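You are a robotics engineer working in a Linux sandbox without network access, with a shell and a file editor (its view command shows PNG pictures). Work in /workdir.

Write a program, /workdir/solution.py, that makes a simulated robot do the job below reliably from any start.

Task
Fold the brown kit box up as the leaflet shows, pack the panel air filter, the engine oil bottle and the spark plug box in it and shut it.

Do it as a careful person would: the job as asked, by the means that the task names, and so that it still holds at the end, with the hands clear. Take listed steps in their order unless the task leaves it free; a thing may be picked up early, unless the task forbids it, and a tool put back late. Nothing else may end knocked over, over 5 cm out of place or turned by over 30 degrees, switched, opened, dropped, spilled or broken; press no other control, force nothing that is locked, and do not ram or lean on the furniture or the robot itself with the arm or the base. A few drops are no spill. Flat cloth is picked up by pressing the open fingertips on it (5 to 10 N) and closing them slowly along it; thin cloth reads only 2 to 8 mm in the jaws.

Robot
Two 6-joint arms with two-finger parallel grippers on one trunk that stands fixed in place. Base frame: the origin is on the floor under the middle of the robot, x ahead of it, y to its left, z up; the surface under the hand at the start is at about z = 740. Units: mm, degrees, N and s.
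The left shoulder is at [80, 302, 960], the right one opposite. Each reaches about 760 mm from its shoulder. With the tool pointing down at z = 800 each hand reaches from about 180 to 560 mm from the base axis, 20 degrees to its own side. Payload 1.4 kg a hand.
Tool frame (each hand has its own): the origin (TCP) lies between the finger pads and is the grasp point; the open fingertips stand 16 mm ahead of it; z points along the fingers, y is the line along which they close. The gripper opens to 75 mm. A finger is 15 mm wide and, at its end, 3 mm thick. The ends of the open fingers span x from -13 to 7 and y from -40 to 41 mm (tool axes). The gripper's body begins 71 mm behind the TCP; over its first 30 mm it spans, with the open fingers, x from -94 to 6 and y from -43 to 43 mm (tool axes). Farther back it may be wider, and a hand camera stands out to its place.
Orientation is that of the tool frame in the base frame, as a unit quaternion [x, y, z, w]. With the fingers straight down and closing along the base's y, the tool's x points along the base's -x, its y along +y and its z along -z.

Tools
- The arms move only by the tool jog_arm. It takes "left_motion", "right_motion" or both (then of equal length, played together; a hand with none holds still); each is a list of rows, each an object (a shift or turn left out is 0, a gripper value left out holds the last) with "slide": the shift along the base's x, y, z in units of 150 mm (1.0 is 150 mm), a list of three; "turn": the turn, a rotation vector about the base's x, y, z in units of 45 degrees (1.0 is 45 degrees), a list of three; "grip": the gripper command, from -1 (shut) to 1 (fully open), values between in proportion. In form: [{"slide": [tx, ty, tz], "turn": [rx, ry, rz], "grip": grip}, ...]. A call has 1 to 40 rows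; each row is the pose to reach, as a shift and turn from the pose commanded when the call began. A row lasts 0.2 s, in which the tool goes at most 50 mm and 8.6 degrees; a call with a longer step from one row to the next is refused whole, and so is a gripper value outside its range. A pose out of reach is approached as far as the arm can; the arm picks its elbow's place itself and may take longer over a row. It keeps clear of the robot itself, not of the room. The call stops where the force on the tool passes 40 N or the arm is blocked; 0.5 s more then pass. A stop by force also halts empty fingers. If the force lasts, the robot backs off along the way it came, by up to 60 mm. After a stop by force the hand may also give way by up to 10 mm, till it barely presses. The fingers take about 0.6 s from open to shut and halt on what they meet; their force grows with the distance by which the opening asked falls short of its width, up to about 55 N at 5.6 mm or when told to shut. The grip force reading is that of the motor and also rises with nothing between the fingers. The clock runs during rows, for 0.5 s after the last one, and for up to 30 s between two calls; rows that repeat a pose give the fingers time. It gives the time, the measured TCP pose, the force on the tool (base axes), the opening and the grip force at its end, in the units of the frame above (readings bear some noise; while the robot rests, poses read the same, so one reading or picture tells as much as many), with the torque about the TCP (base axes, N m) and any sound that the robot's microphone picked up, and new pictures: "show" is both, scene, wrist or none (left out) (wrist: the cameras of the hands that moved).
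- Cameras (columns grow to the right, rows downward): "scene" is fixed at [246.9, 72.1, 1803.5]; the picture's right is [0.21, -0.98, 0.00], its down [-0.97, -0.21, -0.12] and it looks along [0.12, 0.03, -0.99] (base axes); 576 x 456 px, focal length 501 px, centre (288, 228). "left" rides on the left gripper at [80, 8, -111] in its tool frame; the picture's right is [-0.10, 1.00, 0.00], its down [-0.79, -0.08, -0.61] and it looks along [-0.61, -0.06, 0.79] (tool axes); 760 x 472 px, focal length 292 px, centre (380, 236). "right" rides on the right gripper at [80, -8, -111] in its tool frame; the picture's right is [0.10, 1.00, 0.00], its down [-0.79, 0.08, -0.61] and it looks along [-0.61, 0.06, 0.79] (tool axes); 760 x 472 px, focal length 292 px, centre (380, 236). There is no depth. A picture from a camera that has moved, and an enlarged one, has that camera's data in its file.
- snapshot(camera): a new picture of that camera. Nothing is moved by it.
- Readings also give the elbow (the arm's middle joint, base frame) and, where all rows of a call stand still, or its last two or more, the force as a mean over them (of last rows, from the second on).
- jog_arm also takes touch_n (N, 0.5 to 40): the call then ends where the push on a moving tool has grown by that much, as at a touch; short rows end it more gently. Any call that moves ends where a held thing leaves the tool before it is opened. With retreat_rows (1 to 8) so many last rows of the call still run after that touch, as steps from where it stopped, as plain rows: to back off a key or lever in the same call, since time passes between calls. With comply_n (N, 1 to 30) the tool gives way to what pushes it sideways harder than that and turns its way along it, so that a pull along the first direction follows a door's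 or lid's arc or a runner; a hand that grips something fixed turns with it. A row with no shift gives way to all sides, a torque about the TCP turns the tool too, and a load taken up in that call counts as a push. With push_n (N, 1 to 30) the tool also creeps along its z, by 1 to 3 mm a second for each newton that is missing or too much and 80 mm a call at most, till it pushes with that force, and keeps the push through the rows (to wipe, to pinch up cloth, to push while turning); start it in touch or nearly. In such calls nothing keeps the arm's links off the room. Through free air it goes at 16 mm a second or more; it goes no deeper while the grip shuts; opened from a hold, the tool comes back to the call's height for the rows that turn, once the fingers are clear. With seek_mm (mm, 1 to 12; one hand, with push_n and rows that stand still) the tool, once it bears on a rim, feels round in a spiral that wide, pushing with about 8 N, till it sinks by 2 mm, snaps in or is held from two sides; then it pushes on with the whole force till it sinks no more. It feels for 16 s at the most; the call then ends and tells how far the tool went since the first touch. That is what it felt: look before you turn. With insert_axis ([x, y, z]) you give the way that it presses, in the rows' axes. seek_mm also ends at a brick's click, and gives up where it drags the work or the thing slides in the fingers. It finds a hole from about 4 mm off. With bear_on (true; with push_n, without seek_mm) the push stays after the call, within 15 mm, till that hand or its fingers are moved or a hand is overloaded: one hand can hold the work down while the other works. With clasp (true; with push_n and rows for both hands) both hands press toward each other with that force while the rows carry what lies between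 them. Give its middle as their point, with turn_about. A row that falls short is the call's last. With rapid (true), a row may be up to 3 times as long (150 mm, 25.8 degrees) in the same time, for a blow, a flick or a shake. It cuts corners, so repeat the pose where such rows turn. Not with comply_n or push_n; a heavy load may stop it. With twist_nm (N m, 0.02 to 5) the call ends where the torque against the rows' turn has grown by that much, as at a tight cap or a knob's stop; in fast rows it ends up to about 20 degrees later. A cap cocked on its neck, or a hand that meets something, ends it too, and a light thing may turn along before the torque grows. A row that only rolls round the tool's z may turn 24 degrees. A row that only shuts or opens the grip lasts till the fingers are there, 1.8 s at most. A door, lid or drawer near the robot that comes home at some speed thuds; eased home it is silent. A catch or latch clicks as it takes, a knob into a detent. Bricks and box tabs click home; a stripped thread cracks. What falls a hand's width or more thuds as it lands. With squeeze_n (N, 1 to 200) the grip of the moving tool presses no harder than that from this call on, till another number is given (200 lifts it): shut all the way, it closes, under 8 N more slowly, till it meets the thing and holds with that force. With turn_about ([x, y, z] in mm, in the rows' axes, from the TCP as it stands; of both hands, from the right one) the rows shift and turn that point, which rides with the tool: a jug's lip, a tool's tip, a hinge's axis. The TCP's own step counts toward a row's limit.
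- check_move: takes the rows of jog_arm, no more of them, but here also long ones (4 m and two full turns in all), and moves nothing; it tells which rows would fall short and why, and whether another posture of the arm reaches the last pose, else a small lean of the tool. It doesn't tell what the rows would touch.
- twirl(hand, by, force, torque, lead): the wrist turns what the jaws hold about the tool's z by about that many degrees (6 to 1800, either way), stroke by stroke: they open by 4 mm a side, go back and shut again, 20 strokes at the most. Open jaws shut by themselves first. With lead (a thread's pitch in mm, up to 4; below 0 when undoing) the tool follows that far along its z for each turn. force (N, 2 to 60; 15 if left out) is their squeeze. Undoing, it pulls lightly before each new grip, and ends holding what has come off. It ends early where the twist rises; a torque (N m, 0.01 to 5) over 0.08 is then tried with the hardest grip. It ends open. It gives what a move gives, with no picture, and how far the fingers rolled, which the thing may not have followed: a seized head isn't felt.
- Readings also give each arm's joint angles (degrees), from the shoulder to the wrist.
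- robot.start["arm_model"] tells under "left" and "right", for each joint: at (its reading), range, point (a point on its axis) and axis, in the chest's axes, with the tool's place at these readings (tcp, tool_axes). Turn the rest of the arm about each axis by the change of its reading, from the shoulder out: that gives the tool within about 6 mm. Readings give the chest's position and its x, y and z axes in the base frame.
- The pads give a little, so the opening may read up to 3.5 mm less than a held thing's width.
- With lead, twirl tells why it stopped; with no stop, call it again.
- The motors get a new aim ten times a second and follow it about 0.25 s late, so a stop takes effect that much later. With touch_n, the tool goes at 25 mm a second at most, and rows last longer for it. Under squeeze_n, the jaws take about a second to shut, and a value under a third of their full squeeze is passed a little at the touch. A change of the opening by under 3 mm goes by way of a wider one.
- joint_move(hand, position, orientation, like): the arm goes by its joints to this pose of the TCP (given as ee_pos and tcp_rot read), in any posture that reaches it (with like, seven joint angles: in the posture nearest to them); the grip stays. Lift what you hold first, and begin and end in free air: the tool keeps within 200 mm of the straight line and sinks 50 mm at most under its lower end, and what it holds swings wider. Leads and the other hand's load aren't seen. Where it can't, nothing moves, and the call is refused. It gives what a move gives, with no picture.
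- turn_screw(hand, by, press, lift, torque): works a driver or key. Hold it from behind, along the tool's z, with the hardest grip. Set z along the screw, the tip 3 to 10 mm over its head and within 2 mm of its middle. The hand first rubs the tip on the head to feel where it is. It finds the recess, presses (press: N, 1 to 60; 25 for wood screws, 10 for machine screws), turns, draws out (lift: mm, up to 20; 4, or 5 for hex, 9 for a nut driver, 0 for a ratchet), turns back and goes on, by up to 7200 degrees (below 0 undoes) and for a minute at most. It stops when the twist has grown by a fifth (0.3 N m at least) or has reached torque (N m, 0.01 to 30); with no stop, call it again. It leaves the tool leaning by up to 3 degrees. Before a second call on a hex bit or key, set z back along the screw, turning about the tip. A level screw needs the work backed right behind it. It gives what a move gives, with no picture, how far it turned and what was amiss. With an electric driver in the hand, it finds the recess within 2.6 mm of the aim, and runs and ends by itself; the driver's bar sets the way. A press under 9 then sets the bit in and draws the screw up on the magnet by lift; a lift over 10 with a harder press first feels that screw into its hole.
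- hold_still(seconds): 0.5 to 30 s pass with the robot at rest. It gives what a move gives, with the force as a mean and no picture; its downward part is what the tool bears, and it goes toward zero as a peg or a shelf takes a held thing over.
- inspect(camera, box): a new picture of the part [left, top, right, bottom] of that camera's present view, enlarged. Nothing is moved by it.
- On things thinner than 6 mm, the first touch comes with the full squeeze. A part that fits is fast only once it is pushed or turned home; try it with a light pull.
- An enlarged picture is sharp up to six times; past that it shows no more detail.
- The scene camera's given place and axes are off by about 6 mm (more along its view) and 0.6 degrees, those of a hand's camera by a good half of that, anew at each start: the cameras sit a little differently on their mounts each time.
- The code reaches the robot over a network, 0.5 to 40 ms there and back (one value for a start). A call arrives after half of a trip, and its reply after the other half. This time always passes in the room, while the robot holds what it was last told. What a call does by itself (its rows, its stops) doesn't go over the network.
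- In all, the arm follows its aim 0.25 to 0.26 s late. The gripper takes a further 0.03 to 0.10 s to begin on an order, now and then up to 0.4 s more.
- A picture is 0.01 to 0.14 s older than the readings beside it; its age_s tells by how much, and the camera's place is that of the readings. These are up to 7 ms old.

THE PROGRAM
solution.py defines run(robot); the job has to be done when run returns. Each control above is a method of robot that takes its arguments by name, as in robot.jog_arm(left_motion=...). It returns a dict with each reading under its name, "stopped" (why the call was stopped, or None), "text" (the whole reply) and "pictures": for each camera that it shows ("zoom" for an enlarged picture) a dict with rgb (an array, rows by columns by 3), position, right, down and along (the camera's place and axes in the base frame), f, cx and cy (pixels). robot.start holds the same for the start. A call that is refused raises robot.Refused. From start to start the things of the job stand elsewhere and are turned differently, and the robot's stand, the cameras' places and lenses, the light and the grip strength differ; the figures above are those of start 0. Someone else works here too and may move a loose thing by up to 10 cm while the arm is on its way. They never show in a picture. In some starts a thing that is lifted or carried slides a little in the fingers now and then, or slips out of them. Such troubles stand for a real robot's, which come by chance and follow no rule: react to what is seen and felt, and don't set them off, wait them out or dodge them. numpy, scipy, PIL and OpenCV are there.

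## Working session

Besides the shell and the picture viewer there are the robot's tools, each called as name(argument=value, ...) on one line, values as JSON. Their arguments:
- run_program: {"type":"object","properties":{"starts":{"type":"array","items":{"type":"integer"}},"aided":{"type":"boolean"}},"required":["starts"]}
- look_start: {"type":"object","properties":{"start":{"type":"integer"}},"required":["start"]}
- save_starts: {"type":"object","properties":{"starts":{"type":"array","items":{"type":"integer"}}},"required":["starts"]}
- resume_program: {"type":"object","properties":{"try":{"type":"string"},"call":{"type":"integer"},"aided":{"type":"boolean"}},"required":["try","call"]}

Start 0 reads:
clock: 0.0
left_ee_pos: [294.1, 324.2, 951.8]
left_tcp_rot: [0.003, 1.0, -0.003, 0.003]
left_wrist_force: [-0.4, 0.6, -0.4]
left_ft_torque: [0.02, -0.05, 0.03]
left_opening: 75.1
left_grip_force: 0.1
left_joint angles: [-5.1, 1.7, 0.0, 109.3, 68.8, 89.7, -5.4]
left_elbow: [88.1, 301.9, 1224.0]
right_ee_pos: [274.0, -3.4, 951.8]
right_tcp_rot: [-0.002, 1.0, 0.0, 0.003]
right_wrist_force: [-0.3, -1.2, 0.6]
right_ft_torque: [0.0, -0.02, 0.0]
right_opening: 75.1
right_grip_force: 0.0
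right_joint angles: [49.1, 27.1, 0.0, 77.3, 75.5, 90.2, 48.8]
right_elbow: [152.0, -194.0, 1195.0]
chest position: [0.0, -0.1, 960.0]
chest axes: [[1.0, 0.0, 0.0], [0.0, 1.0, 0.0], [0.0, 0.0, 1.0]]
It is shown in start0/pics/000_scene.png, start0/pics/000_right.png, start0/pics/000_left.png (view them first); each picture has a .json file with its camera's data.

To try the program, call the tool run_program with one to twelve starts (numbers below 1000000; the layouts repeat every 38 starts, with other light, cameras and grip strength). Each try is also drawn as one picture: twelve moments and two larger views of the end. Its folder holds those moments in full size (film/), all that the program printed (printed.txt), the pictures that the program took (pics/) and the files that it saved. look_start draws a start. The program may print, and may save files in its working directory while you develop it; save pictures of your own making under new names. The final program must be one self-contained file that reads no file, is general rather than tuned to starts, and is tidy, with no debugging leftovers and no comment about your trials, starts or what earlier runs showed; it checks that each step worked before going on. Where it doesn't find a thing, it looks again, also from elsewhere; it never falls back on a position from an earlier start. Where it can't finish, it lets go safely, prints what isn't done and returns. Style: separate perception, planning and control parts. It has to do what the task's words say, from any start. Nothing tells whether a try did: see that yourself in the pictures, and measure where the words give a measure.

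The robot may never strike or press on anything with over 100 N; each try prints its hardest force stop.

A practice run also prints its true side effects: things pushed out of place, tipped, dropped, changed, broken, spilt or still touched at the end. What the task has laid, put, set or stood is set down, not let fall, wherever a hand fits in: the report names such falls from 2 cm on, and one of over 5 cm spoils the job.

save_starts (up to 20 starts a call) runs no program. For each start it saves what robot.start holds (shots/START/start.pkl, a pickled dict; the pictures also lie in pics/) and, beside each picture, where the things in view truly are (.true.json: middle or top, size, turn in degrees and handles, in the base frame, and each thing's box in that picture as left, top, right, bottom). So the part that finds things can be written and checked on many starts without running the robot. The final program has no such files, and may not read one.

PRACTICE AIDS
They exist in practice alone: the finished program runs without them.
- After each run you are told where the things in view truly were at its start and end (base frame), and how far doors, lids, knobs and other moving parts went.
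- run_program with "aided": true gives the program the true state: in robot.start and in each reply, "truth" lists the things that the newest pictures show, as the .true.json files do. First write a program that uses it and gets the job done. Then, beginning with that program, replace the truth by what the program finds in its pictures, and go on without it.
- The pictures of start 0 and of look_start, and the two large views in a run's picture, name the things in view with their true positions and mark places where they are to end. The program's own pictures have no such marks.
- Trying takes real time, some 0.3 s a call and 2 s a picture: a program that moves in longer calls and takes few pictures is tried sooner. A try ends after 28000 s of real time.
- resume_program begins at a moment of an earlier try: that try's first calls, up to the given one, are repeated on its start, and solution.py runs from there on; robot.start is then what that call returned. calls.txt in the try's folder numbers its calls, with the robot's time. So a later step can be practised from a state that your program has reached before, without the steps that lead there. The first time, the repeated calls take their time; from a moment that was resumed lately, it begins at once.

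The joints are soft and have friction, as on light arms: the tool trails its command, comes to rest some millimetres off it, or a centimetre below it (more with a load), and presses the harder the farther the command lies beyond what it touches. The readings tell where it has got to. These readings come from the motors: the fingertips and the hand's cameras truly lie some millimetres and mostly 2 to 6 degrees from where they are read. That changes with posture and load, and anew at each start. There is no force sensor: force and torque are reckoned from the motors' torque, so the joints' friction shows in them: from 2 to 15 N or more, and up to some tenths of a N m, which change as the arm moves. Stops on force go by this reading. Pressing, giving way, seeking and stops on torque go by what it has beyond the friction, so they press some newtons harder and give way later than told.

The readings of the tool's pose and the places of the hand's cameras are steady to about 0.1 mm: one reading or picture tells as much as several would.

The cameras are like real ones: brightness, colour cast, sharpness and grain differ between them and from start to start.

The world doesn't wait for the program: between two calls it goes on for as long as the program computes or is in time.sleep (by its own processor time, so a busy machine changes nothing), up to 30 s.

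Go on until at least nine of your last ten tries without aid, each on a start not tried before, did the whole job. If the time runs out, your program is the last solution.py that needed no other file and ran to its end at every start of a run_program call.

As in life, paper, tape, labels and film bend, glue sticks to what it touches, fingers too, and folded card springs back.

```bash
cd /workdir; ls -laR . | head -50; cat start0/pics/*.json; nproc; free -g; python3 -V
```

```text
.:
total 16
drwxr-xr-x  4 agent agent 4096 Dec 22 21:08 .
drwxr-xr-x 22 root  root  4096 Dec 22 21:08 ..
drwxr-xr-x  2 agent agent 4096 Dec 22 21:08 pics
drwxr-xr-x  3 agent agent 4096 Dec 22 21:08 start0

./pics:
total 8
drwxr-xr-x 2 agent agent 4096 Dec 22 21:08 .
drwxr-xr-x 4 agent agent 4096 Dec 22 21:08 ..

./start0:
total 12
drwxr-xr-x 3 agent agent 4096 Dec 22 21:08 .
drwxr-xr-x 4 agent agent 4096 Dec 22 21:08 ..
drwxr-xr-x 2 agent agent 4096 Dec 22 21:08 pics

./start0/pics:
total 1204
drwxr-xr-x 2 agent agent   4096 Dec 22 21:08 .
drwxr-xr-x 3 agent agent   4096 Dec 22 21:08 ..
-rw-r--r-- 1 agent agent    197 Jan  1  1970 000_left.json
-rw-r--r-- 1 agent agent 439485 Jan  1  1970 000_left.png
-rw-r--r-- 1 agent agent    197 Jan  1  1970 000_right.json
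-rw-r--r-- 1 agent agent 415179 Jan  1  1970 000_right.png
-rw-r--r-- 1 agent agent    194 Jan  1  1970 000_scene.json
-rw-r--r-- 1 agent agent 349087 Jan  1  1970 000_scene.png
{"position": [213.5, 334.0, 1062.8], "right": [0.103, 0.9946, -0.0047], "down": [0.7832, -0.0783, 0.6167], "along": [0.6131, -0.0672, -0.7872], "f": 292.4, "cx": 380.0, "cy": 236.0, "age_s": 0.035}{"position": [194.6, -11.6, 1062.9], "right": [-0.1024, 0.9947, -0.0011], "down": [0.7835, 0.0812, 0.6161], "along": [0.6129, 0.0622, -0.7877], "f": 292.4, "cx": 380.0, "cy": 236.0, "age_s": 0.044}{"position": [246.9, 72.1, 1803.5], "right": [0.2128, -0.9771, 0.0], "down": [-0.9702, -0.2112, -0.119], "along": [0.1162, 0.0253, -0.9929], "f": 500.7, "cx": 288.0, "cy": 228.0, "age_s": 0.075}2
               total        used        free      shared  buff/cache   available
Mem:               3           0           3           0           0           3
Swap:              0           0           0
Python 3.13.15
```

View /workdir/start0/pics/000_scene.png

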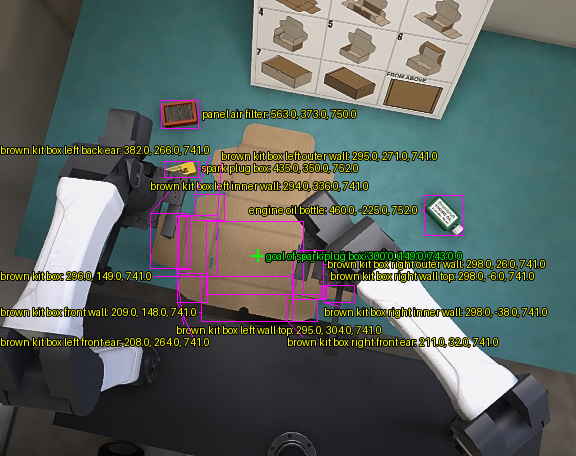

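View /workdir/start0/pics/000_right.png

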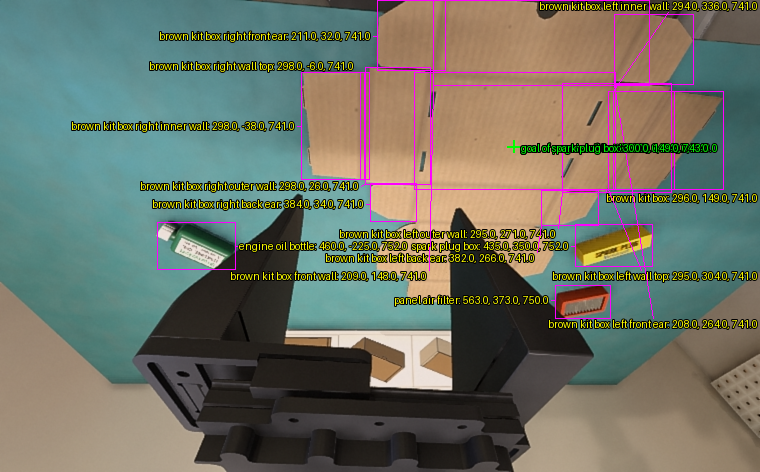

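View /workdir/start0/pics/000_left.png

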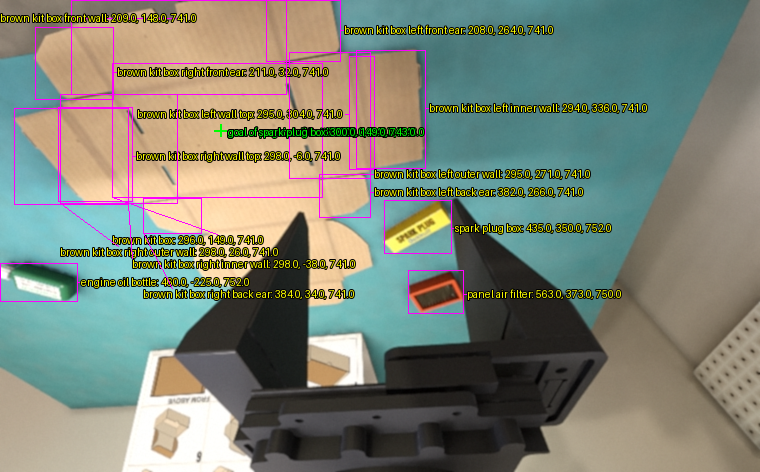

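save_starts(starts=[0,1,2,3,4,5,6,7,8,9,10,11,12,13,14,15,16,17,18,19])

```text
shots/0: start.pkl, pics/000_scene.true.json, pics/000_right.true.json, pics/000_left.true.json
shots/1: start.pkl, pics/000_scene.true.json, pics/000_right.true.json, pics/000_left.true.json
shots/2: start.pkl, pics/000_scene.true.json, pics/000_right.true.json, pics/000_left.true.json
shots/3: start.pkl, pics/000_scene.true.json, pics/000_right.true.json, pics/000_left.true.json
shots/4: start.pkl, pics/000_scene.true.json, pics/000_right.true.json, pics/000_left.true.json
shots/5: start.pkl, pics/000_scene.true.json, pics/000_right.true.json, pics/000_left.true.json
shots/6: start.pkl, pics/000_scene.true.json, pics/000_right.true.json, pics/000_left.true.json
shots/7: start.pkl, pics/000_scene.true.json, pics/000_right.true.json, pics/000_left.true.json
shots/8: start.pkl, pics/000_scene.true.json, pics/000_right.true.json, pics/000_left.true.json
shots/9: start.pkl, pics/000_scene.true.json, pics/000_right.true.json, pics/000_left.true.json
shots/10: start.pkl, pics/000_scene.true.json, pics/000_right.true.json, pics/000_left.true.json
shots/11: start.pkl, pics/000_scene.true.json, pics/000_right.true.json, pics/000_left.true.json
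shots/12: start.pkl, pics/000_scene.true.json, pics/000_right.true.json, pics/000_left.true.json
shots/13: start.pkl, pics/000_scene.true.json, pics/000_right.true.json, pics/000_left.true.json
shots/14: start.pkl, pics/000_scene.true.json, pics/000_right.true.json, pics/000_left.true.json
shots/15: start.pkl, pics/000_scene.true.json, pics/000_right.true.json, pics/000_left.true.json
shots/16: start.pkl, pics/000_scene.true.json, pics/000_right.true.json, pics/000_left.true.json
shots/17: start.pkl, pics/000_scene.true.json, pics/000_right.true.json, pics/000_left.true.json
shots/18: start.pkl, pics/000_scene.true.json, pics/000_right.true.json, pics/000_left.true.json
shots/19: start.pkl, pics/000_scene.true.json, pics/000_right.true.json, pics/000_left.true.json
```

look_start(start=1)

```text
clock: 0.0
left_ee_pos: [309.4, 125.9, 952.9]
left_tcp_rot: [0.002, 1.0, -0.005, 0.002]
left_wrist_force: [-1.3, -0.3, 0.5]
left_ft_torque: [-0.01, 0.0, -0.02]
left_opening: 75.0
left_grip_force: 0.0
left_joint angles: [30.5, 14.9, 0.0, 93.8, 70.8, 89.6, 30.3]
left_elbow: [136.0, 255.0, 1215.1]
right_ee_pos: [314.9, -110.3, 973.1]
right_tcp_rot: [-0.003, 1.0, 0.004, -0.001]
right_wrist_force: [-1.0, -0.2, 0.5]
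right_ft_torque: [0.02, 0.06, -0.02]
right_opening: 75.0
right_grip_force: 0.1
right_joint angles: [32.3, 18.0, 0.0, 85.3, 76.6, 89.6, 32.0]
right_elbow: [146.1, -246.0, 1211.0]
chest position: [0.1, 0.1, 959.8]
chest axes: [[1.0, 0.0, 0.0], [0.0, 1.0, 0.0], [0.0, 0.0, 1.0]]
pictures: runs/002_start1/pics/000_scene.png, runs/002_start1/pics/000_right.png, runs/002_start1/pics/000_left.png
```

```bash
cd /workdir; ls shots/0/pics; cat shots/0/pics/000_scene.true.json; python3 -c "
import pickle
d=pickle.load(open('shots/0/start.pkl','rb'))
for k,v in d.items():
    if k!='pictures': print(k,v)
print(d['pictures'].keys(), d['pictures']['scene'].keys())
"; pip list 2>/dev/null
```

```text
000_left.json
000_left.png
000_left.true.json
000_right.json
000_right.png
000_right.true.json
000_scene.json
000_scene.png
000_scene.true.json
{"time_s": 0.0, "things": [{"name": "brown kit box", "centre": [296.0, 149.0, 741.0], "size": [186.0, 118.0, 3.0], "yaw": -89.0, "tilt": 0, "foot_top_z": [740.0, 743.0], "box": [206, 221, 303, 294]}, {"name": "panel air filter", "centre": [563.0, 373.0, 750.0], "size": [72.0, 48.0, 20.0], "yaw": 110.0, "tilt": 0, "foot_top_z": [740.0, 760.0], "box": [161, 100, 198, 128]}, {"name": "brown kit box inside", "top": [300.0, 149.0, 743.0], "size": [142.0, 91.0], "yaw": -89.0}, {"name": "engine oil bottle", "centre": [460.0, -225.0, 752.0], "size": [88.0, 44.0, 24.0], "yaw": -126.0, "tilt": 0, "foot_top_z": [740.0, 764.0], "box": [424, 195, 463, 235]}, {"name": "spark plug box", "centre": [435.0, 350.0, 752.0], "size": [85.0, 24.0, 24.0], "yaw": 119.0, "tilt": 0, "foot_top_z": [740.0, 764.0], "box": [164, 161, 198, 177]}, {"name": "brown kit box left inner wall", "centre": [294.0, 336.0, 741.0], "handles": [[294.0, 356.0, 741.0]], "moves": "turns", "axis":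 [1.0, 0.01, 0.0], "pivot": [295.0, 307.0, 741.0], "now": 0.0, "shut_open": [90.0, 0.0], "box": [150, 213, 187, 268]}, {"name": "brown kit box left wall top", "centre": [295.0, 304.0, 741.0], "moves": "turns", "axis": [1.0, 0.01, 0.0], "pivot": [295.0, 300.0, 741.0], "now": 0.0, "shut_open": [90.0, 0.0], "box": [176, 216, 190, 269]}, {"name": "brown kit box right wall top", "centre": [298.0, -6.0, 741.0], "moves": "turns", "axis": [-1.0, -0.01, 0.0], "pivot": [298.0, -2.0, 741.0], "now": 0.0, "shut_open": [90.0, 0.0], "box": [321, 286, 326, 298]}, {"name": "brown kit box right outer wall", "centre": [298.0, 26.0, 741.0], "moves": "turns", "axis": [-1.0, -0.01, 0.0], "pivot": [297.0, 56.0, 741.0], "now": -0.0, "shut_open": [90.0, 0.0], "box": [293, 250, 323, 299]}, {"name": "brown kit box right inner wall", "centre": [298.0, -38.0, 741.0], "handles": [[299.0, -58.0, 741.0]], "moves": "turns", "axis": [-1.0, -0.01, 0.0], "pivot": [298.0, -9.0, 741.0], "now": 0.0, "shut_open": [90.0, 0.0], "box": [324, 285, 354, 302]}, {"name": "brown kit box left outer wall", "centre": [295.0, 271.0, 741.0], "moves": "turns", "axis": [1.0, 0.01, 0.0], "pivot": [295.0, 242.0, 741.0], "now": -0.0, "shut_open": [90.0, 0.0], "box": [178, 215, 217, 276]}, {"name": "brown kit box right front ear", "centre": [211.0, 32.0, 741.0], "handles": [[215.0, 11.0, 741.0]], "moves": "turns", "axis": [-1.0, -0.01, 0.0], "pivot": [209.0, 58.0, 741.0], "now": -0.0, "shut_open": [90.0, 0.0], "box": [287, 294, 317, 321]}, {"name": "brown kit box left front ear", "centre": [208.0, 264.0, 741.0], "handles": [[212.0, 285.0, 741.0]], "moves": "turns", "axis": [1.0, 0.01, 0.0], "pivot": [207.0, 238.0, 741.0], "now": -0.0, "shut_open": [90.0, 0.0], "box": [177, 273, 207, 302]}, {"name": "brown kit box left back ear",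 "centre": [382.0, 266.0, 741.0], "handles": [[378.0, 287.0, 741.0]], "moves": "turns", "axis": [1.0, 0.01, 0.0], "pivot": [384.0, 240.0, 741.0], "now": 0.0, "shut_open": [90.0, 0.0], "box": [195, 194, 224, 220]}, {"name": "brown kit box right back ear", "centre": [384.0, 34.0, 741.0], "handles": [[381.0, 13.0, 741.0]], "moves": "turns", "axis": [-1.0, -0.01, 0.0], "pivot": [386.0, 60.0, 741.0], "now": 0.0, "shut_open": [90.0, 0.0]}, {"name": "brown kit box front wall", "centre": [209.0, 148.0, 741.0], "moves": "turns", "axis": [-0.01, 1.0, 0.0], "pivot": [237.0, 148.0, 741.0], "now": -0.0, "shut_open": [90.0, 0.0], "box": [201, 276, 292, 321]}]}stopped None
text clock: 0.0
left_ee_pos: [294.1, 324.2, 951.8]
left_tcp_rot: [0.003, 1.0, -0.003, 0.003]
left_wrist_force: [-0.4, 0.6, -0.4]
left_ft_torque: [0.02, -0.05, 0.03]
left_opening: 75.1
left_grip_force: 0.1
left_joint angles: [-5.1, 1.7, 0.0, 109.3, 68.8, 89.7, -5.4]
left_elbow: [88.1, 301.9, 1224.0]
right_ee_pos: [274.0, -3.4, 951.8]
right_tcp_rot: [-0.002, 1.0, 0.0, 0.003]
right_wrist_force: [-0.3, -1.2, 0.6]
right_ft_torque: [0.0, -0.02, 0.0]
right_opening: 75.1
right_grip_force: 0.0
right_joint angles: [49.1, 27.1, 0.0, 77.3, 75.5, 90.2, 48.8]
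right_elbow: [152.0, -194.0, 1195.0]
chest position: [0.0, -0.1, 960.0]
chest axes: [[1.0, 0.0, 0.0], [0.0, 1.0, 0.0], [0.0, 0.0, 1.0]]
clock 0.0
left_ee_pos [294.1, 324.2, 951.8]
left_tcp_rot [0.003, 1.0, -0.003, 0.003]
left_wrist_force [-0.4, 0.6, -0.4]
left_ft_torque [0.02, -0.05, 0.03]
left_opening 75.1
left_grip_force 0.1
left_joint angles [-5.1, 1.7, 0.0, 109.3, 68.8, 89.7, -5.4]
left_elbow [88.1, 301.9, 1224.0]
right_ee_pos [274.0, -3.4, 951.8]
right_tcp_rot [-0.002, 1.0, 0.0, 0.003]
right_wrist_force [-0.3, -1.2, 0.6]
right_ft_torque [0.0, -0.02, 0.0]
right_opening 75.1
right_grip_force 0.0
right_joint angles [49.1, 27.1, 0.0, 77.3, 75.5, 90.2, 48.8]
right_elbow [152.0, -194.0, 1195.0]
chest position [0.0, -0.1, 960.0]
chest axes [[1.0, 0.0, 0.0], [0.0, 1.0, 0.0], [0.0, 0.0, 1.0]]
arm_model {'left': {'at': [-5.09, 1.71, 0.0, 109.29, 68.76, 89.71, -5.43], 'range': [[-148.0, 173.0], [-88.0, 118.0], [0.0, 0.0], [2.0, 175.0], [-88.0, 88.0], [2.0, 178.0], [-118.0, 118.0]], 'point': [[60.0, 300.0, -40.9], [79.9, 301.7, 0.0], [79.9, 301.7, 0.0], [87.8, 302.4, 263.9], [337.0, 324.7, 232.1], [376.7, 328.2, 158.3], [337.5, 324.5, 122.8]], 'axis': [[0.0, 0.0, -1.0], [-0.0887, 0.9961, 0.0], [0.0, 0.0, 0.0], [-0.0887, 0.9961, 0.0], [-0.0887, 0.9961, 0.0], [0.996, 0.0887, 0.0043], [-0.0047, 0.0046, 1.0]], 'slides': [False, False, False, False, False, False, False], 'tcp': [294.1, 324.2, -8.4], 'tool_axes': [[-1.0, 0.0058, -0.0048], [0.0059, 1.0, -0.0046], [0.0047, -0.0046, -1.0]]}, 'right': {'at': [49.08, 27.12, 0.0, 77.26, 75.45, 90.21, 48.83], 'range': [[-148.0, 173.0], [-88.0, 118.0], [0.0, 0.0], [2.0, 175.0], [-88.0, 88.0], [2.0, 178.0], [-118.0, 118.0]], 'point': [[60.0, -300.0, -40.9], [73.1, -284.9, 0.0], [73.1, -284.9, 0.0], [151.9, -193.9, 235.0], [317.1, -3.4, 232.3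], [343.1, 26.6, 158.4], [317.4, -3.2, 123.0]], 'axis': [[0.0, 0.0, 1.0], [-0.7556, 0.655, 0.0], [0.0, 0.0, 0.0], [-0.7556, 0.655, 0.0], [-0.7556, 0.655, 0.0], [-0.655, -0.7556, -0.003], [0.0047, -0.0001, -1.0]], 'slides': [False, False, False, False, False, False, False], 'tcp': [274.1, -3.4, -8.2], 'tool_axes': [[-1.0, -0.0043, -0.0047], [-0.0043, 1.0, -0.0001], [0.0047, -0.0001, -1.0]]}}
dict_keys(['scene', 'right', 'left']) dict_keys(['position', 'right', 'down', 'along', 'f', 'cx', 'cy', 'age_s', 'rgb'])
```

```bash
cd /workdir; mkdir -p tmp; python3 -c "
from PIL import Image
for k in range(2):
    W=Image.new('RGB',(576*3,456*3))
    for i in range(9):
        W.paste(Image.open(f'shots/{i+9*k}/pics/000_scene.png'),((i%3)*576,(i//3)*456))
    W.save(f'tmp/m{k}.png')
"
```

```text
(no output)
```

View /workdir/tmp/m0.png

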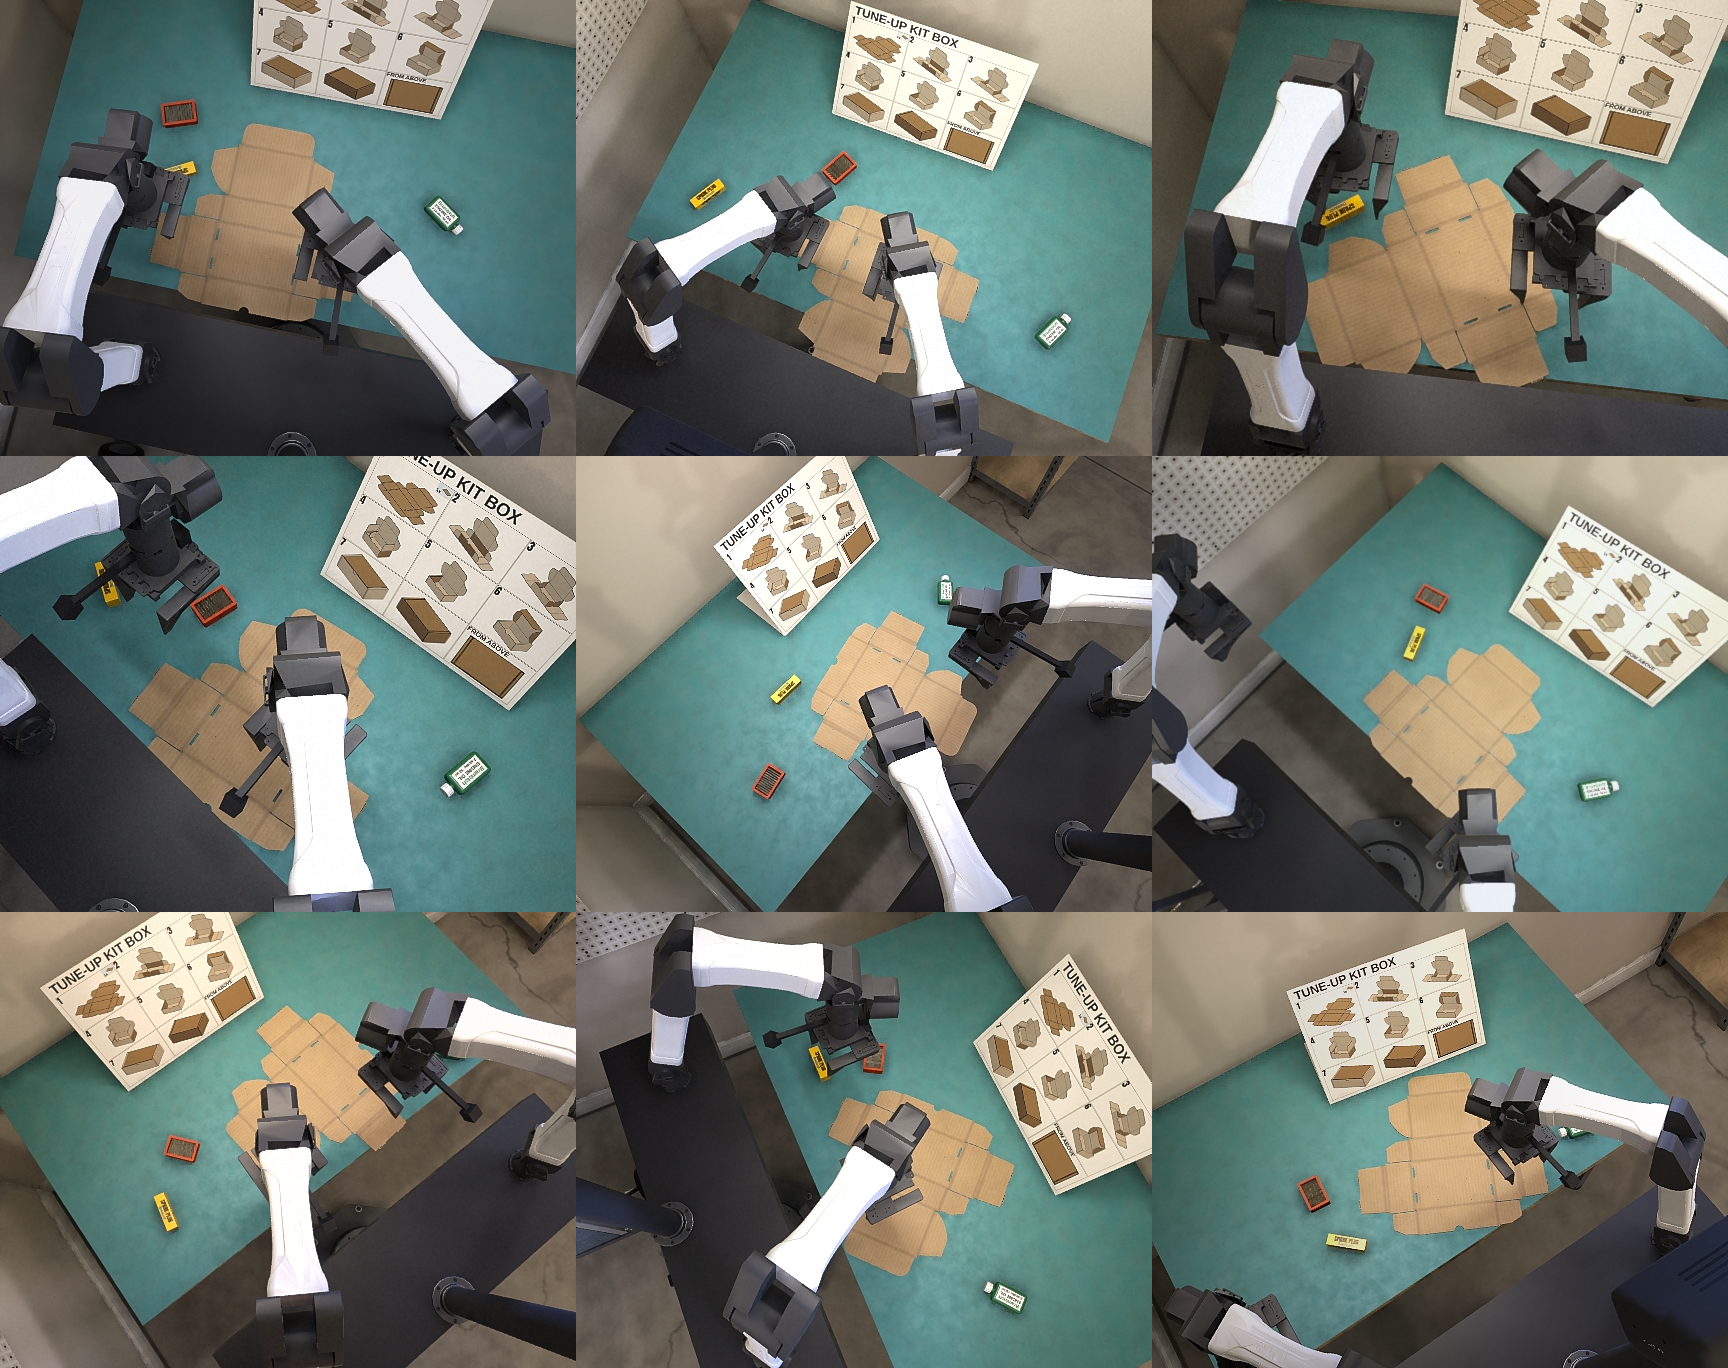

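save_starts(starts=[20,21,22,23,24,25,26,27,28,29,30,31,32,33,34,35,36,37,38,39])

```text
shots/20: start.pkl, pics/000_scene.true.json, pics/000_right.true.json, pics/000_left.true.json
shots/21: start.pkl, pics/000_scene.true.json, pics/000_right.true.json, pics/000_left.true.json
shots/22: start.pkl, pics/000_scene.true.json, pics/000_right.true.json, pics/000_left.true.json
shots/23: start.pkl, pics/000_scene.true.json, pics/000_right.true.json, pics/000_left.true.json
shots/24: start.pkl, pics/000_scene.true.json, pics/000_right.true.json, pics/000_left.true.json
shots/25: start.pkl, pics/000_scene.true.json, pics/000_right.true.json, pics/000_left.true.json
shots/26: start.pkl, pics/000_scene.true.json, pics/000_right.true.json, pics/000_left.true.json
shots/27: start.pkl, pics/000_scene.true.json, pics/000_right.true.json, pics/000_left.true.json
shots/28: start.pkl, pics/000_scene.true.json, pics/000_right.true.json, pics/000_left.true.json
shots/29: start.pkl, pics/000_scene.true.json, pics/000_right.true.json, pics/000_left.true.json
shots/30: start.pkl, pics/000_scene.true.json, pics/000_right.true.json, pics/000_left.true.json
shots/31: start.pkl, pics/000_scene.true.json, pics/000_right.true.json, pics/000_left.true.json
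shots/32: start.pkl, pics/000_scene.true.json, pics/000_right.true.json, pics/000_left.true.json
shots/33: start.pkl, pics/000_scene.true.json, pics/000_right.true.json, pics/000_left.true.json
shots/34: start.pkl, pics/000_scene.true.json, pics/000_right.true.json, pics/000_left.true.json
shots/35: start.pkl, pics/000_scene.true.json, pics/000_right.true.json, pics/000_left.true.json
shots/36: start.pkl, pics/000_scene.true.json, pics/000_right.true.json, pics/000_left.true.json
shots/37: start.pkl, pics/000_scene.true.json, pics/000_right.true.json, pics/000_left.true.json
shots/38: start.pkl, pics/000_scene.true.json, pics/000_right.true.json, pics/000_left.true.json
shots/39: start.pkl, pics/000_scene.true.json, pics/000_right.true.json, pics/000_left.true.json
```

```bash
cd /workdir; python3 -c "
import json,pickle
for i in range(40):
    T={}
    for c in ['scene','left','right']:
        for t in json.load(open(f'shots/{i}/pics/000_{c}.true.json'))['things']:
            T[t['name']]=t
    d=pickle.load(open(f'shots/{i}/start.pkl','rb'))
    s=''
    for n in ['brown kit box','panel air filter','engine oil bottle','spark plug box']:
        t=T.get(n)
        s+= ' | %s %s %d'%([int(v) for v in t['centre']],[int(v) for v in t['size']],t['yaw']) if t else ' | -'
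    p=d['pictures']['scene']
    print(i,s,[int(v) for v in p['position']],int(p['f']),[n for n in T if not n.startswith('brown') and n not in ['panel air filter','engine oil bottle','spark plug box']])
"; python3 -c "
import json
for t in json.load(open('/workdir/shots/5/pics/000_scene.true.json'))['things']: print(t)
"; python3 -c "import cv2,scipy,numpy; print(cv2.__version__,scipy.__version__,numpy.__version__)"; python3 -c "import mujoco"; python3 -c "import matplotlib"; which gcc g++ cc
```

```text
0  | [296, 149, 741] [186, 118, 3] -89 | [563, 373, 750] [72, 48, 20] 110 | [460, -225, 752] [88, 44, 24] -126 | [435, 350, 752] [85, 24, 24] 119 [246, 72, 1803] 500 []
1  | [417, -51, 741] [186, 118, 3] 91 | [596, 143, 750] [72, 48, 20] -24 | [429, -459, 752] [88, 44, 24] -24 | [413, 407, 752] [85, 24, 24] -27 [148, -120, 2190] 626 []
2  | [366, 91, 741] [186, 118, 3] 28 | [530, 383, 750] [72, 48, 20] -56 | [328, -378, 752] [88, 44, 24] -23 | [439, 325, 752] [85, 24, 24] 126 [46, 99, 1779] 626 []
3  | [272, 66, 741] [186, 118, 3] -81 | [427, 298, 750] [72, 48, 20] -12 | [490, -231, 752] [88, 44, 24] 171 | [324, 475, 752] [85, 24, 24] 63 [167, -143, 1740] 600 []
4  | [531, -28, 741] [186, 118, 3] 101 | [554, 335, 750] [72, 48, 20] -80 | [545, -376, 752] [88, 44, 24] -52 | [684, 139, 752] [85, 24, 24] 87 [331, 240, 1738] 389 []
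5  | [447, 116, 741] [186, 118, 3] -91 | [707, 382, 750] [72, 48, 20] 102 | [606, -219, 752] [88, 44, 24] -38 | [587, 332, 752] [85, 24, 24] -159 [335, 29, 1831] 453 []
6  | [499, -140, 741] [186, 118, 3] 5 | [565, 255, 750] [72, 48, 20] -141 | [361, -422, 752] [88, 44, 24] -137 | [465, 367, 752] [85, 24, 24] 167 [224, 200, 1789] 444 []
7  | [501, -46, 741] [186, 118, 3] 132 | [500, 211, 750] [72, 48, 20] -121 | [520, -410, 752] [88, 44, 24] 129 | [371, 252, 752] [85, 24, 24] -92 [267, -259, 1798] 467 []
8  | [441, -35, 741] [186, 118, 3] -117 | [589, 245, 750] [72, 48, 20] 175 | [386, -354, 752] [88, 44, 24] 75 | [448, 241, 752] [85, 24, 24] -133 [48, 268, 2097] 626 []
9  | [463, 31, 741] [186, 118, 3] -121 | [358, 297, 750] [72, 48, 20] 96 | [567, -331, 752] [88, 44, 24] -145 | [698, 150, 752] [85, 24, 24] -91 [297, 105, 1792] 578 []
10  | [417, 90, 741] [186, 118, 3] -85 | [695, 277, 750] [72, 48, 20] -67 | [597, -287, 752] [88, 44, 24] -4 | [433, 381, 752] [85, 24, 24] 5 [379, -186, 1766] 490 []
11  | [412, -45, 741] [186, 118, 3] -153 | [569, 317, 750] [72, 48, 20] 44 | [465, -371, 752] [88, 44, 24] 47 | [305, 175, 752] [85, 24, 24] 24 [194, -97, 1839] 594 []
12  | [327, -94, 741] [186, 118, 3] -92 | [264, 256, 750] [72, 48, 20] 151 | [401, -337, 752] [88, 44, 24] -144 | [424, 191, 752] [85, 24, 24] -59 [52, 54, 1738] 429 []
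13  | [381, -143, 741] [186, 118, 3] -4 | [515, 244, 750] [72, 48, 20] 90 | [468, -388, 752] [88, 44, 24] -52 | [311, 236, 752] [85, 24, 24] 70 [94, -60, 2119] 626 []
14  | [386, 91, 741] [186, 118, 3] 119 | [497, 335, 750] [72, 48, 20] 177 | [344, -247, 752] [88, 44, 24] 4 | [272, 364, 752] [85, 24, 24] 95 [47, 390, 2054] 626 []
15  | [469, -19, 741] [186, 118, 3] -164 | [485, 219, 750] [72, 48, 20] -152 | [410, -314, 752] [88, 44, 24] 89 | [561, 361, 752] [85, 24, 24] -83 [197, -27, 2098] 626 []
16  | [349, -46, 741] [186, 118, 3] -108 | [292, 293, 750] [72, 48, 20] 81 | [431, -340, 752] [88, 44, 24] 133 | [573, 160, 752] [85, 24, 24] 71 [247, -45, 1828] 483 []
17  | [374, -10, 741] [186, 118, 3] -64 | [529, 340, 750] [72, 48, 20] 96 | [402, -300, 752] [88, 44, 24] 126 | [422, 408, 752] [85, 24, 24] -166 [16, 85, 2087] 626 []
18  | [253, -5, 741] [186, 118, 3] -81 | [394, 252, 750] [72, 48, 20] -98 | [339, -368, 752] [88, 44, 24] 71 | [292, 254, 752] [85, 24, 24] -62 [167, -223, 1769] 471 []
19  | [384, -169, 741] [186, 118, 3] 83 | [436, 116, 750] [72, 48, 20] 34 | [469, -471, 752] [88, 44, 24] 62 | [335, 245, 752] [85, 24, 24] 48 [258, 205, 1804] 582 []
20  | [395, 50, 741] [186, 118, 3] -103 | [624, 298, 750] [72, 48, 20] 89 | [614, -149, 752] [88, 44, 24] -11 | [498, 354, 752] [85, 24, 24] 75 [269, 74, 1764] 435 []
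21  | [500, 77, 741] [186, 118, 3] 169 | [545, 303, 750] [72, 48, 20] 151 | [602, -311, 752] [88, 44, 24] -121 | [386, 291, 752] [85, 24, 24] -95 [202, -232, 1743] 526 []
22  | [483, -96, 741] [186, 118, 3] 43 | [329, 290, 750] [72, 48, 20] 93 | [542, -378, 752] [88, 44, 24] -58 | [575, 349, 752] [85, 24, 24] 77 [227, -173, 1868] 461 []
23  | [405, 12, 742] [186, 118, 3] -105 | [370, 349, 750] [72, 48, 20] 3 | [518, -207, 752] [88, 44, 24] -161 | [395, 505, 752] [85, 24, 24] -86 [167, -218, 1780] 579 []
24  | [434, 23, 741] [186, 118, 3] 121 | [576, 286, 750] [72, 48, 20] 122 | [384, -390, 752] [88, 44, 24] 139 | [524, 413, 752] [85, 24, 24] -174 [158, 285, 1799] 606 []
25  | [418, -51, 741] [186, 118, 3] -137 | [671, 37, 750] [72, 48, 20] 94 | [327, -282, 752] [88, 44, 24] -142 | [518, 201, 752] [85, 24, 24] -127 [383, 78, 1787] 469 []
26  | [351, -29, 741] [186, 118, 3] -103 | [518, 199, 750] [72, 48, 20] 10 | [455, -308, 752] [88, 44, 24] 67 | [294, 295, 752] [85, 24, 24] -84 [131, -197, 1766] 528 []
27  | [361, -11, 741] [186, 118, 3] 42 | [426, 366, 750] [72, 48, 20] 75 | [282, -325, 752] [88, 44, 24] -146 | [270, 320, 752] [85, 24, 24] 28 [46, 168, 2116] 575 []
28  | [467, 11, 741] [186, 118, 3] 131 | [673, 252, 750] [72, 48, 20] -147 | [499, -359, 752] [88, 44, 24] 148 | [403, 401, 752] [85, 24, 24] -110 [191, 86, 1808] 450 []
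29  | [475, -73, 741] [186, 118, 3] 50 | [337, 267, 750] [72, 48, 20] -117 | [259, -371, 752] [88, 44, 24] -69 | [505, 257, 752] [85, 24, 24] 142 [272, 195, 1759] 519 []
30  | [407, -93, 741] [186, 118, 3] -50 | [305, 193, 750] [72, 48, 20] 75 | [309, -330, 752] [88, 44, 24] 83 | [447, 293, 752] [85, 24, 24] -134 [264, -58, 1762] 454 []
31  | [382, 48, 741] [186, 118, 3] -114 | [502, 385, 750] [72, 48, 20] -24 | [481, -242, 752] [88, 44, 24] -108 | [293, 289, 752] [85, 24, 24] 144 [-58, -109, 2077] 626 []
32  | [388, -102, 741] [186, 118, 3] 112 | [473, 212, 750] [72, 48, 20] -146 | [374, -400, 752] [88, 44, 24] -132 | [316, 186, 752] [85, 24, 24] 89 [151, 47, 1740] 457 []
33  | [459, -99, 741] [186, 118, 3] 49 | [490, 309, 750] [72, 48, 20] 64 | [573, -353, 752] [88, 44, 24] 87 | [631, 279, 752] [85, 24, 24] 126 [318, 232, 1810] 489 []
34  | [484, 0, 741] [186, 118, 3] 66 | [627, 360, 750] [72, 48, 20] 10 | [409, -356, 752] [88, 44, 24] -169 | [487, 278, 752] [85, 24, 24] -60 [341, -125, 1834] 443 []
35  | [424, 38, 741] [186, 118, 3] 178 | [572, 238, 750] [72, 48, 20] 40 | [464, -325, 752] [88, 44, 24] -13 | [263, 272, 752] [85, 24, 24] -97 [101, -413, 2076] 626 []
36  | [393, -56, 741] [186, 118, 3] -39 | [364, 364, 750] [72, 48, 20] -144 | [433, -337, 752] [88, 44, 24] 36 | [277, 227, 752] [85, 24, 24] -166 [260, -140, 1778] 449 []
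37  | [426, -120, 741] [186, 118, 3] -72 | [604, 187, 750] [72, 48, 20] 66 | [424, -390, 752] [88, 44, 24] 33 | [412, 183, 752] [85, 24, 24] -122 [279, -778, 1368] 475 []
38  | [296, 149, 741] [186, 118, 3] -89 | [563, 373, 750] [72, 48, 20] 110 | [460, -225, 752] [88, 44, 24] -126 | [435, 350, 752] [85, 24, 24] 119 [174, 195, 1809] 465 []
39  | [417, -51, 741] [186, 118, 3] 91 | [596, 143, 750] [72, 48, 20] -24 | [429, -459, 752] [88, 44, 24] -24 | [413, 407, 752] [85, 24, 24] -27 [277, 156, 1844] 398 []
{'name': 'brown kit box', 'centre': [447.0, 116.0, 741.0], 'size': [186.0, 118.0, 3.0], 'yaw': -91.0, 'tilt': 0, 'foot_top_z': [740.0, 743.0], 'box': [245, 245, 337, 335]}
{'name': 'panel air filter', 'centre': [707.0, 382.0, 750.0], 'size': [72.0, 48.0, 20.0], 'yaw': 102.0, 'tilt': 0, 'foot_top_z': [740.0, 760.0], 'box': [263, 128, 296, 158]}
{'name': 'brown kit box inside', 'top': [451.0, 116.0, 743.0], 'size': [142.0, 91.0], 'yaw': -91.0}
{'name': 'engine oil bottle', 'centre': [606.0, -219.0, 752.0], 'size': [88.0, 44.0, 24.0], 'yaw': -38.0, 'tilt': 0, 'foot_top_z': [740.0, 764.0], 'box': [425, 322, 467, 346]}
{'name': 'spark plug box', 'centre': [587.0, 332.0, 752.0], 'size': [85.0, 24.0, 24.0], 'yaw': -159.0, 'tilt': 0, 'foot_top_z': [740.0, 764.0], 'box': [252, 170, 273, 206]}
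{'name': 'brown kit box right front ear', 'centre': [357.0, 2.0, 741.0], 'handles': [[361.0, -19.0, 741.0]], 'moves': 'turns', 'axis': [-1.0, 0.02, 0.0], 'pivot': [356.0, 29.0, 741.0], 'now': -0.0, 'shut_open': [90.0, 0.0], 'box': [286, 335, 307, 362]}
{'name': 'brown kit box right inner wall', 'centre': [442.0, -70.0, 741.0], 'handles': [[442.0, -91.0, 741.0]], 'moves': 'turns', 'axis': [-1.0, 0.02, 0.0], 'pivot': [443.0, -42.0, 741.0], 'now': 0.0, 'shut_open': [90.0, 0.0], 'box': [343, 317, 374, 367]}
{'name': 'brown kit box right wall top', 'centre': [443.0, -38.0, 741.0], 'moves': 'turns', 'axis': [-1.0, 0.02, 0.0], 'pivot': [443.0, -35.0, 741.0], 'now': 0.0, 'shut_open': [90.0, 0.0], 'box': [339, 315, 356, 333]}
{'name': 'brown kit box right outer wall', 'centre': [444.0, -6.0, 741.0], 'moves': 'turns', 'axis': [-1.0, 0.02, 0.0], 'pivot': [444.0, 23.0, 741.0], 'now': -0.0, 'shut_open': [90.0, 0.0], 'box': [303, 297, 356, 338]}
{'name': 'brown kit box front wall', 'centre': [359.0, 118.0, 741.0], 'moves': 'turns', 'axis': [0.02, 1.0, 0.0], 'pivot': [388.0, 118.0, 741.0], 'now': -0.0, 'shut_open': [90.0, 0.0], 'box': [228, 281, 302, 353]}
{'name': 'brown kit box right back ear', 'centre': [531.0, -2.0, 741.0], 'handles': [[526.0, -22.0, 741.0]], 'moves': 'turns', 'axis': [-1.0, 0.02, 0.0], 'pivot': [533.0, 24.0, 741.0], 'now': 0.0, 'shut_open': [90.0, 0.0], 'box': [337, 279, 364, 310]}
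{'name': 'brown kit box left front ear', 'centre': [363.0, 234.0, 741.0], 'handles': [[367.0, 255.0, 741.0]], 'moves': 'turns', 'axis': [1.0, -0.02, 0.0], 'pivot': [360.0, 208.0, 741.0], 'now': -0.0, 'shut_open': [90.0, 0.0], 'box': [217, 267, 244, 298]}
{'name': 'brown kit box back wall', 'centre': [535.0, 114.0, 741.0], 'moves': 'turns', 'axis': [-0.02, -1.0, 0.0], 'pivot': [506.0, 115.0, 741.0], 'now': -0.0, 'shut_open': [90.0, 0.0], 'box': [280, 228, 352, 296]}
{'name': 'brown kit box left inner wall', 'centre': [451.0, 303.0, 741.0], 'handles': [[451.0, 324.0, 741.0]], 'moves': 'turns', 'axis': [1.0, -0.02, 0.0], 'pivot': [450.0, 274.0, 741.0], 'now': 0.0, 'shut_open': [90.0, 0.0], 'box': [211, 214, 259, 261]}
{'name': 'brown kit box left outer wall', 'centre': [449.0, 239.0, 741.0], 'moves': 'turns', 'axis': [1.0, -0.02, 0.0], 'pivot': [449.0, 210.0, 741.0], 'now': -0.0, 'shut_open': [90.0, 0.0], 'box': [227, 228, 279, 280]}
{'name': 'brown kit box right lid wing', 'centre': [620.0, 9.0, 741.0], 'handles': [[632.0, -11.0, 741.0]], 'moves': 'turns', 'axis': [-1.0, 0.02, 0.0], 'pivot': [617.0, 30.0, 741.0], 'now': 0.0, 'shut_open': [90.0, 0.0], 'box': [350, 244, 389, 278]}
4.12.0 1.16.1 2.3.5Traceback (most recent call last):
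  File "<string>", line 1, in <module>
    import matplotlib
ModuleNotFoundError: No module named 'matplotlib'
which: no gcc in (/usr/local/sbin:/usr/local/bin:/usr/sbin:/usr/bin:/sbin:/bin)
which: no g++ in (/usr/local/sbin:/usr/local/bin:/usr/sbin:/usr/bin:/sbin:/bin)
which: no cc in (/usr/local/sbin:/usr/local/bin:/usr/sbin:/usr/bin:/sbin:/bin)
```

```bash
cd /workdir; python3 -c "import mujoco; print(mujoco.__version__)"; python3 -c "
import importlib.metadata as m
print(sorted((d.metadata['Name'],d.version) for d in m.distributions()))"
cat > solution.py <<'EOF'
import numpy as np, pickle
def run(robot):
    s=robot.start
    r=robot.joint_move(hand='left',position=[200,500,1000],orientation=[0,1,0,0])
    print(r['text'])
    r=robot.joint_move(hand='right',position=[200,-500,1000],orientation=[0,1,0,0])
    print(r['text'])
    r=robot.snapshot(camera='scene')
    print(r.keys(), r['text'])
    for t in r['truth']: print(t)
    p=r['pictures']['scene']
    out={'full':p,'truth':r['truth']}
    for n,b in [('leaf',[340,30,576,270]),('leaf1',[400,60,496,156]),('leaf2',[470,100,576,200]),('leaf3',[360,110,460,210]),('leaf4',[440,150,540,250]),('blank',[200,175,400,375]),('b1',[205,180,305,280]),('b2',[295,180,395,280]),('b3',[205,270,305,370]),('b4',[285,270,385,370])]:
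        z=robot.inspect(camera='scene',box=b)
        out[n]=z['pictures']['zoom']
        print(z['text'],out[n]['rgb'].shape)
    pickle.dump(out,open('zoom.pkl','wb'))
EOF
```

```text
3.10.0
[('PyOpenGL', '3.1.10'), ('absl-py', '2.2.2'), ('etils', '1.12.0'), ('fsspec', '2024.12.0'), ('glfw', '2.10.0'), ('importlib_resources', '6.4.4'), ('mujoco', '3.10.0'), ('numpy', '2.3.5'), ('opencv-python-headless', '4.12.0.88'), ('pillow', '12.3.0'), ('scipy', '1.16.1'), ('typing_extensions', '4.15.0'), ('zipp', '3.21.0')]
```

run_program(starts=[5], aided=true)

```text
start 5: the program ran to its end; ended at 3 s after 13 calls; force stops 0; side effects: none; picture: runs/004_start5/film.png
truly, at the start (base frame, mm): brown kit box middle [447.0, 116.0, 741.0], turned -91.0 degrees; panel air filter middle [707.0, 382.0, 750.0], turned 102.0 degrees; brown kit box inside top [451.0, 116.0, 743.0], turned -91.0 degrees; engine oil bottle middle [606.0, -219.0, 752.0], turned -38.0 degrees; spark plug box middle [587.0, 332.0, 752.0], turned -159.0 degrees; brown kit box right front ear middle [357.0, 2.0, 741.0], turned to -0.0 degrees (shut 90.0, open 0.0); brown kit box right inner wall middle [442.0, -70.0, 741.0], turned to 0.0 degrees (shut 90.0, open 0.0); brown kit box right wall top middle [443.0, -38.0, 741.0], turned to 0.0 degrees (shut 90.0, open 0.0); brown kit box right outer wall middle [444.0, -6.0, 741.0], turned to -0.0 degrees (shut 90.0, open 0.0); brown kit box front wall middle [359.0, 118.0, 741.0], turned to -0.0 degrees (shut 90.0, open 0.0); brown kit box right back ear middle [531.0, -2.0, 741.0], turned to 0.0 degrees (shut 90.0, open 0.0); brown kit box left front ear middle [363.0, 234.0, 741.0], turned to -0.0 degrees (shut 90.0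, open 0.0); brown kit box back wall middle [535.0, 114.0, 741.0], turned to -0.0 degrees (shut 90.0, open 0.0); brown kit box left inner wall middle [451.0, 303.0, 741.0], turned to 0.0 degrees (shut 90.0, open 0.0); brown kit box left outer wall middle [449.0, 239.0, 741.0], turned to -0.0 degrees (shut 90.0, open 0.0); brown kit box right lid wing middle [620.0, 9.0, 741.0], turned to 0.0 degrees (shut 90.0, open 0.0)
truly, at the end (base frame, mm): brown kit box middle [447.0, 116.0, 741.0], turned -91.0 degrees; panel air filter middle [707.0, 382.0, 750.0], turned 102.0 degrees; brown kit box inside top [451.0, 116.0, 743.0], turned -91.0 degrees; engine oil bottle middle [606.0, -219.0, 752.0], turned -38.0 degrees; spark plug box middle [587.0, 332.0, 752.0], turned -159.0 degrees; brown kit box left front ear middle [363.0, 234.0, 741.0], turned to -0.0 degrees (shut 90.0, open 0.0); brown kit box left inner wall middle [451.0, 303.0, 741.0], turned to 0.0 degrees (shut 90.0, open 0.0); brown kit box left wall top middle [450.0, 271.0, 741.0], turned to 0.0 degrees (shut 90.0, open 0.0); brown kit box left outer wall middle [449.0, 239.0, 741.0], turned to -0.0 degrees (shut 90.0, open 0.0)
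truly, parts that move: brown kit box right front ear turns from 90 (shut) to 0 (open) degrees: -0 at the start, -0 to -0 on the way, -0 at the end; brown kit box right inner wall turns from 90 (shut) to 0 (open) degrees: 0 at the start, 0 to 0 on the way, 0 at the end; brown kit box right wall top turns from 90 (shut) to 0 (open) degrees: 0 at the start, 0 to 0 on the way, 0 at the end; brown kit box right outer wall turns from 90 (shut) to 0 (open) degrees: -0 at the start, -0 to -0 on the way, -0 at the end; brown kit box front wall turns from 90 (shut) to 0 (open) degrees: -0 at the start, -0 to -0 on the way, -0 at the end; brown kit box right back ear turns from 90 (shut) to 0 (open) degrees: 0 at the start, 0 to 0 on the way, 0 at the end; brown kit box left front ear turns from 90 (shut) to 0 (open) degrees: -0 at the start, -0 to -0 on the way, -0 at the end; brown kit box back wall turns from 90 (shut) to 0 (open) degrees: -0 at the start, -0 to -0 on the way, -0 at the end
right_wrist_force: [2.3, -1.9, -0.3]
right_ft_torque: [-0.04, 0.04, -0.02]
right_opening: 75.0
right_grip_force: 0.1
right_joint angles: [-47.3, 0.2, 0.0, 99.9, 79.7, 90.7, -47.1]
right_elbow: [74.0, -315.0, 1223.8]
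chest position: [-0.0, -0.1, 960.0]
chest axes: [[1.0, -0.0001, 0.0], [0.0001, 1.0, 0.0], [0.0, 0.0, 1.0]]
dict_keys(['stopped', 'text', 'taken', 'truth', 'pictures']) taken
{'name': 'brown kit box', 'centre': [447.0, 116.0, 741.0], 'size': [186.0, 118.0, 3.0], 'yaw': -91.0, 'tilt': 0, 'foot_top_z': [740.0, 743.0]}
{'name': 'panel air filter', 'centre': [707.0, 382.0, 750.0], 'size': [72.0, 48.0, 20.0], 'yaw': 102.0, 'tilt': 0, 'foot_top_z': [740.0, 760.0]}
{'name': 'brown kit box inside', 'top': [451.0, 116.0, 743.0], 'size': [142.0, 91.0], 'yaw': -91.0}
{'name': 'engine oil bottle', 'centre': [606.0, -219.0, 752.0], 'size': [88.0, 44.0, 24.0], 'yaw': -38.0, 'tilt': 0, 'foot_top_z': [740.0, 764.0]}
{'name': 'spark plug box', 'centre': [587.0, 332.0, 752.0], 'size': [85.0, 24.0, 24.0], 'yaw': -159.0, 'tilt': 0, 'foot_top_z': [740.0, 764.0]}
{'name': 'brown kit box left front ear', 'centre': [363.0, 234.0, 741.0], 'handles': [[367.0, 255.0, 741.0]], 'moves': 'turns', 'axis': [1.0, -0.02, 0.0], 'pivot': [360.0, 208.0, 741.0], 'now': -0.0, 'shut_open': [90.0, 0.0]}
{'name': 'brown kit box left inner wall', 'centre': [451.0, 303.0, 741.0], 'handles': [[451.0, 324.0, 741.0]], 'moves': 'turns', 'axis': [1.0, -0.02, 0.0], 'pivot': [450.0, 274.0, 741.0], 'now': 0.0, 'shut_open': [90.0, 0.0]}
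{'name': 'brown kit box left wall top', 'centre': [450.0, 271.0, 741.0], 'moves': 'turns', 'axis': [1.0, -0.02, 0.0], 'pivot': [450.0, 268.0, 741.0], 'now': 0.0, 'shut_open': [90.0, 0.0]}
{'name': 'brown kit box left outer wall', 'centre': [449.0, 239.0, 741.0], 'moves': 'turns', 'axis': [1.0, -0.02, 0.0], 'pivot': [449.0, 210.0, 741.0], 'now': -0.0, 'shut_open': [90.0, 0.0]}
1.90 times; it has an f, cx and cy of its own (456, 576, 3)
4.75 times; it has an f, cx and cy of its own (456, 576, 3)
4.56 times; it has an f, cx and cy of its own (456, 576, 3)
4.56 times; it has an f, cx and cy of its own (456, 576, 3)
4.56 times; it has an f, cx and cy of its own (456, 576, 3)
2.28 times; it has an f, cx and cy of its own (456, 576, 3)
4.56 times; it has an f, cx and cy of its own (456, 576, 3)
4.56 times; it has an f, cx and cy of its own (456, 576, 3)
4.56 times; it has an f, cx and cy of its own (456, 576, 3)
4.56 times; it has an f, cx and cy of its own (456, 576, 3)
```

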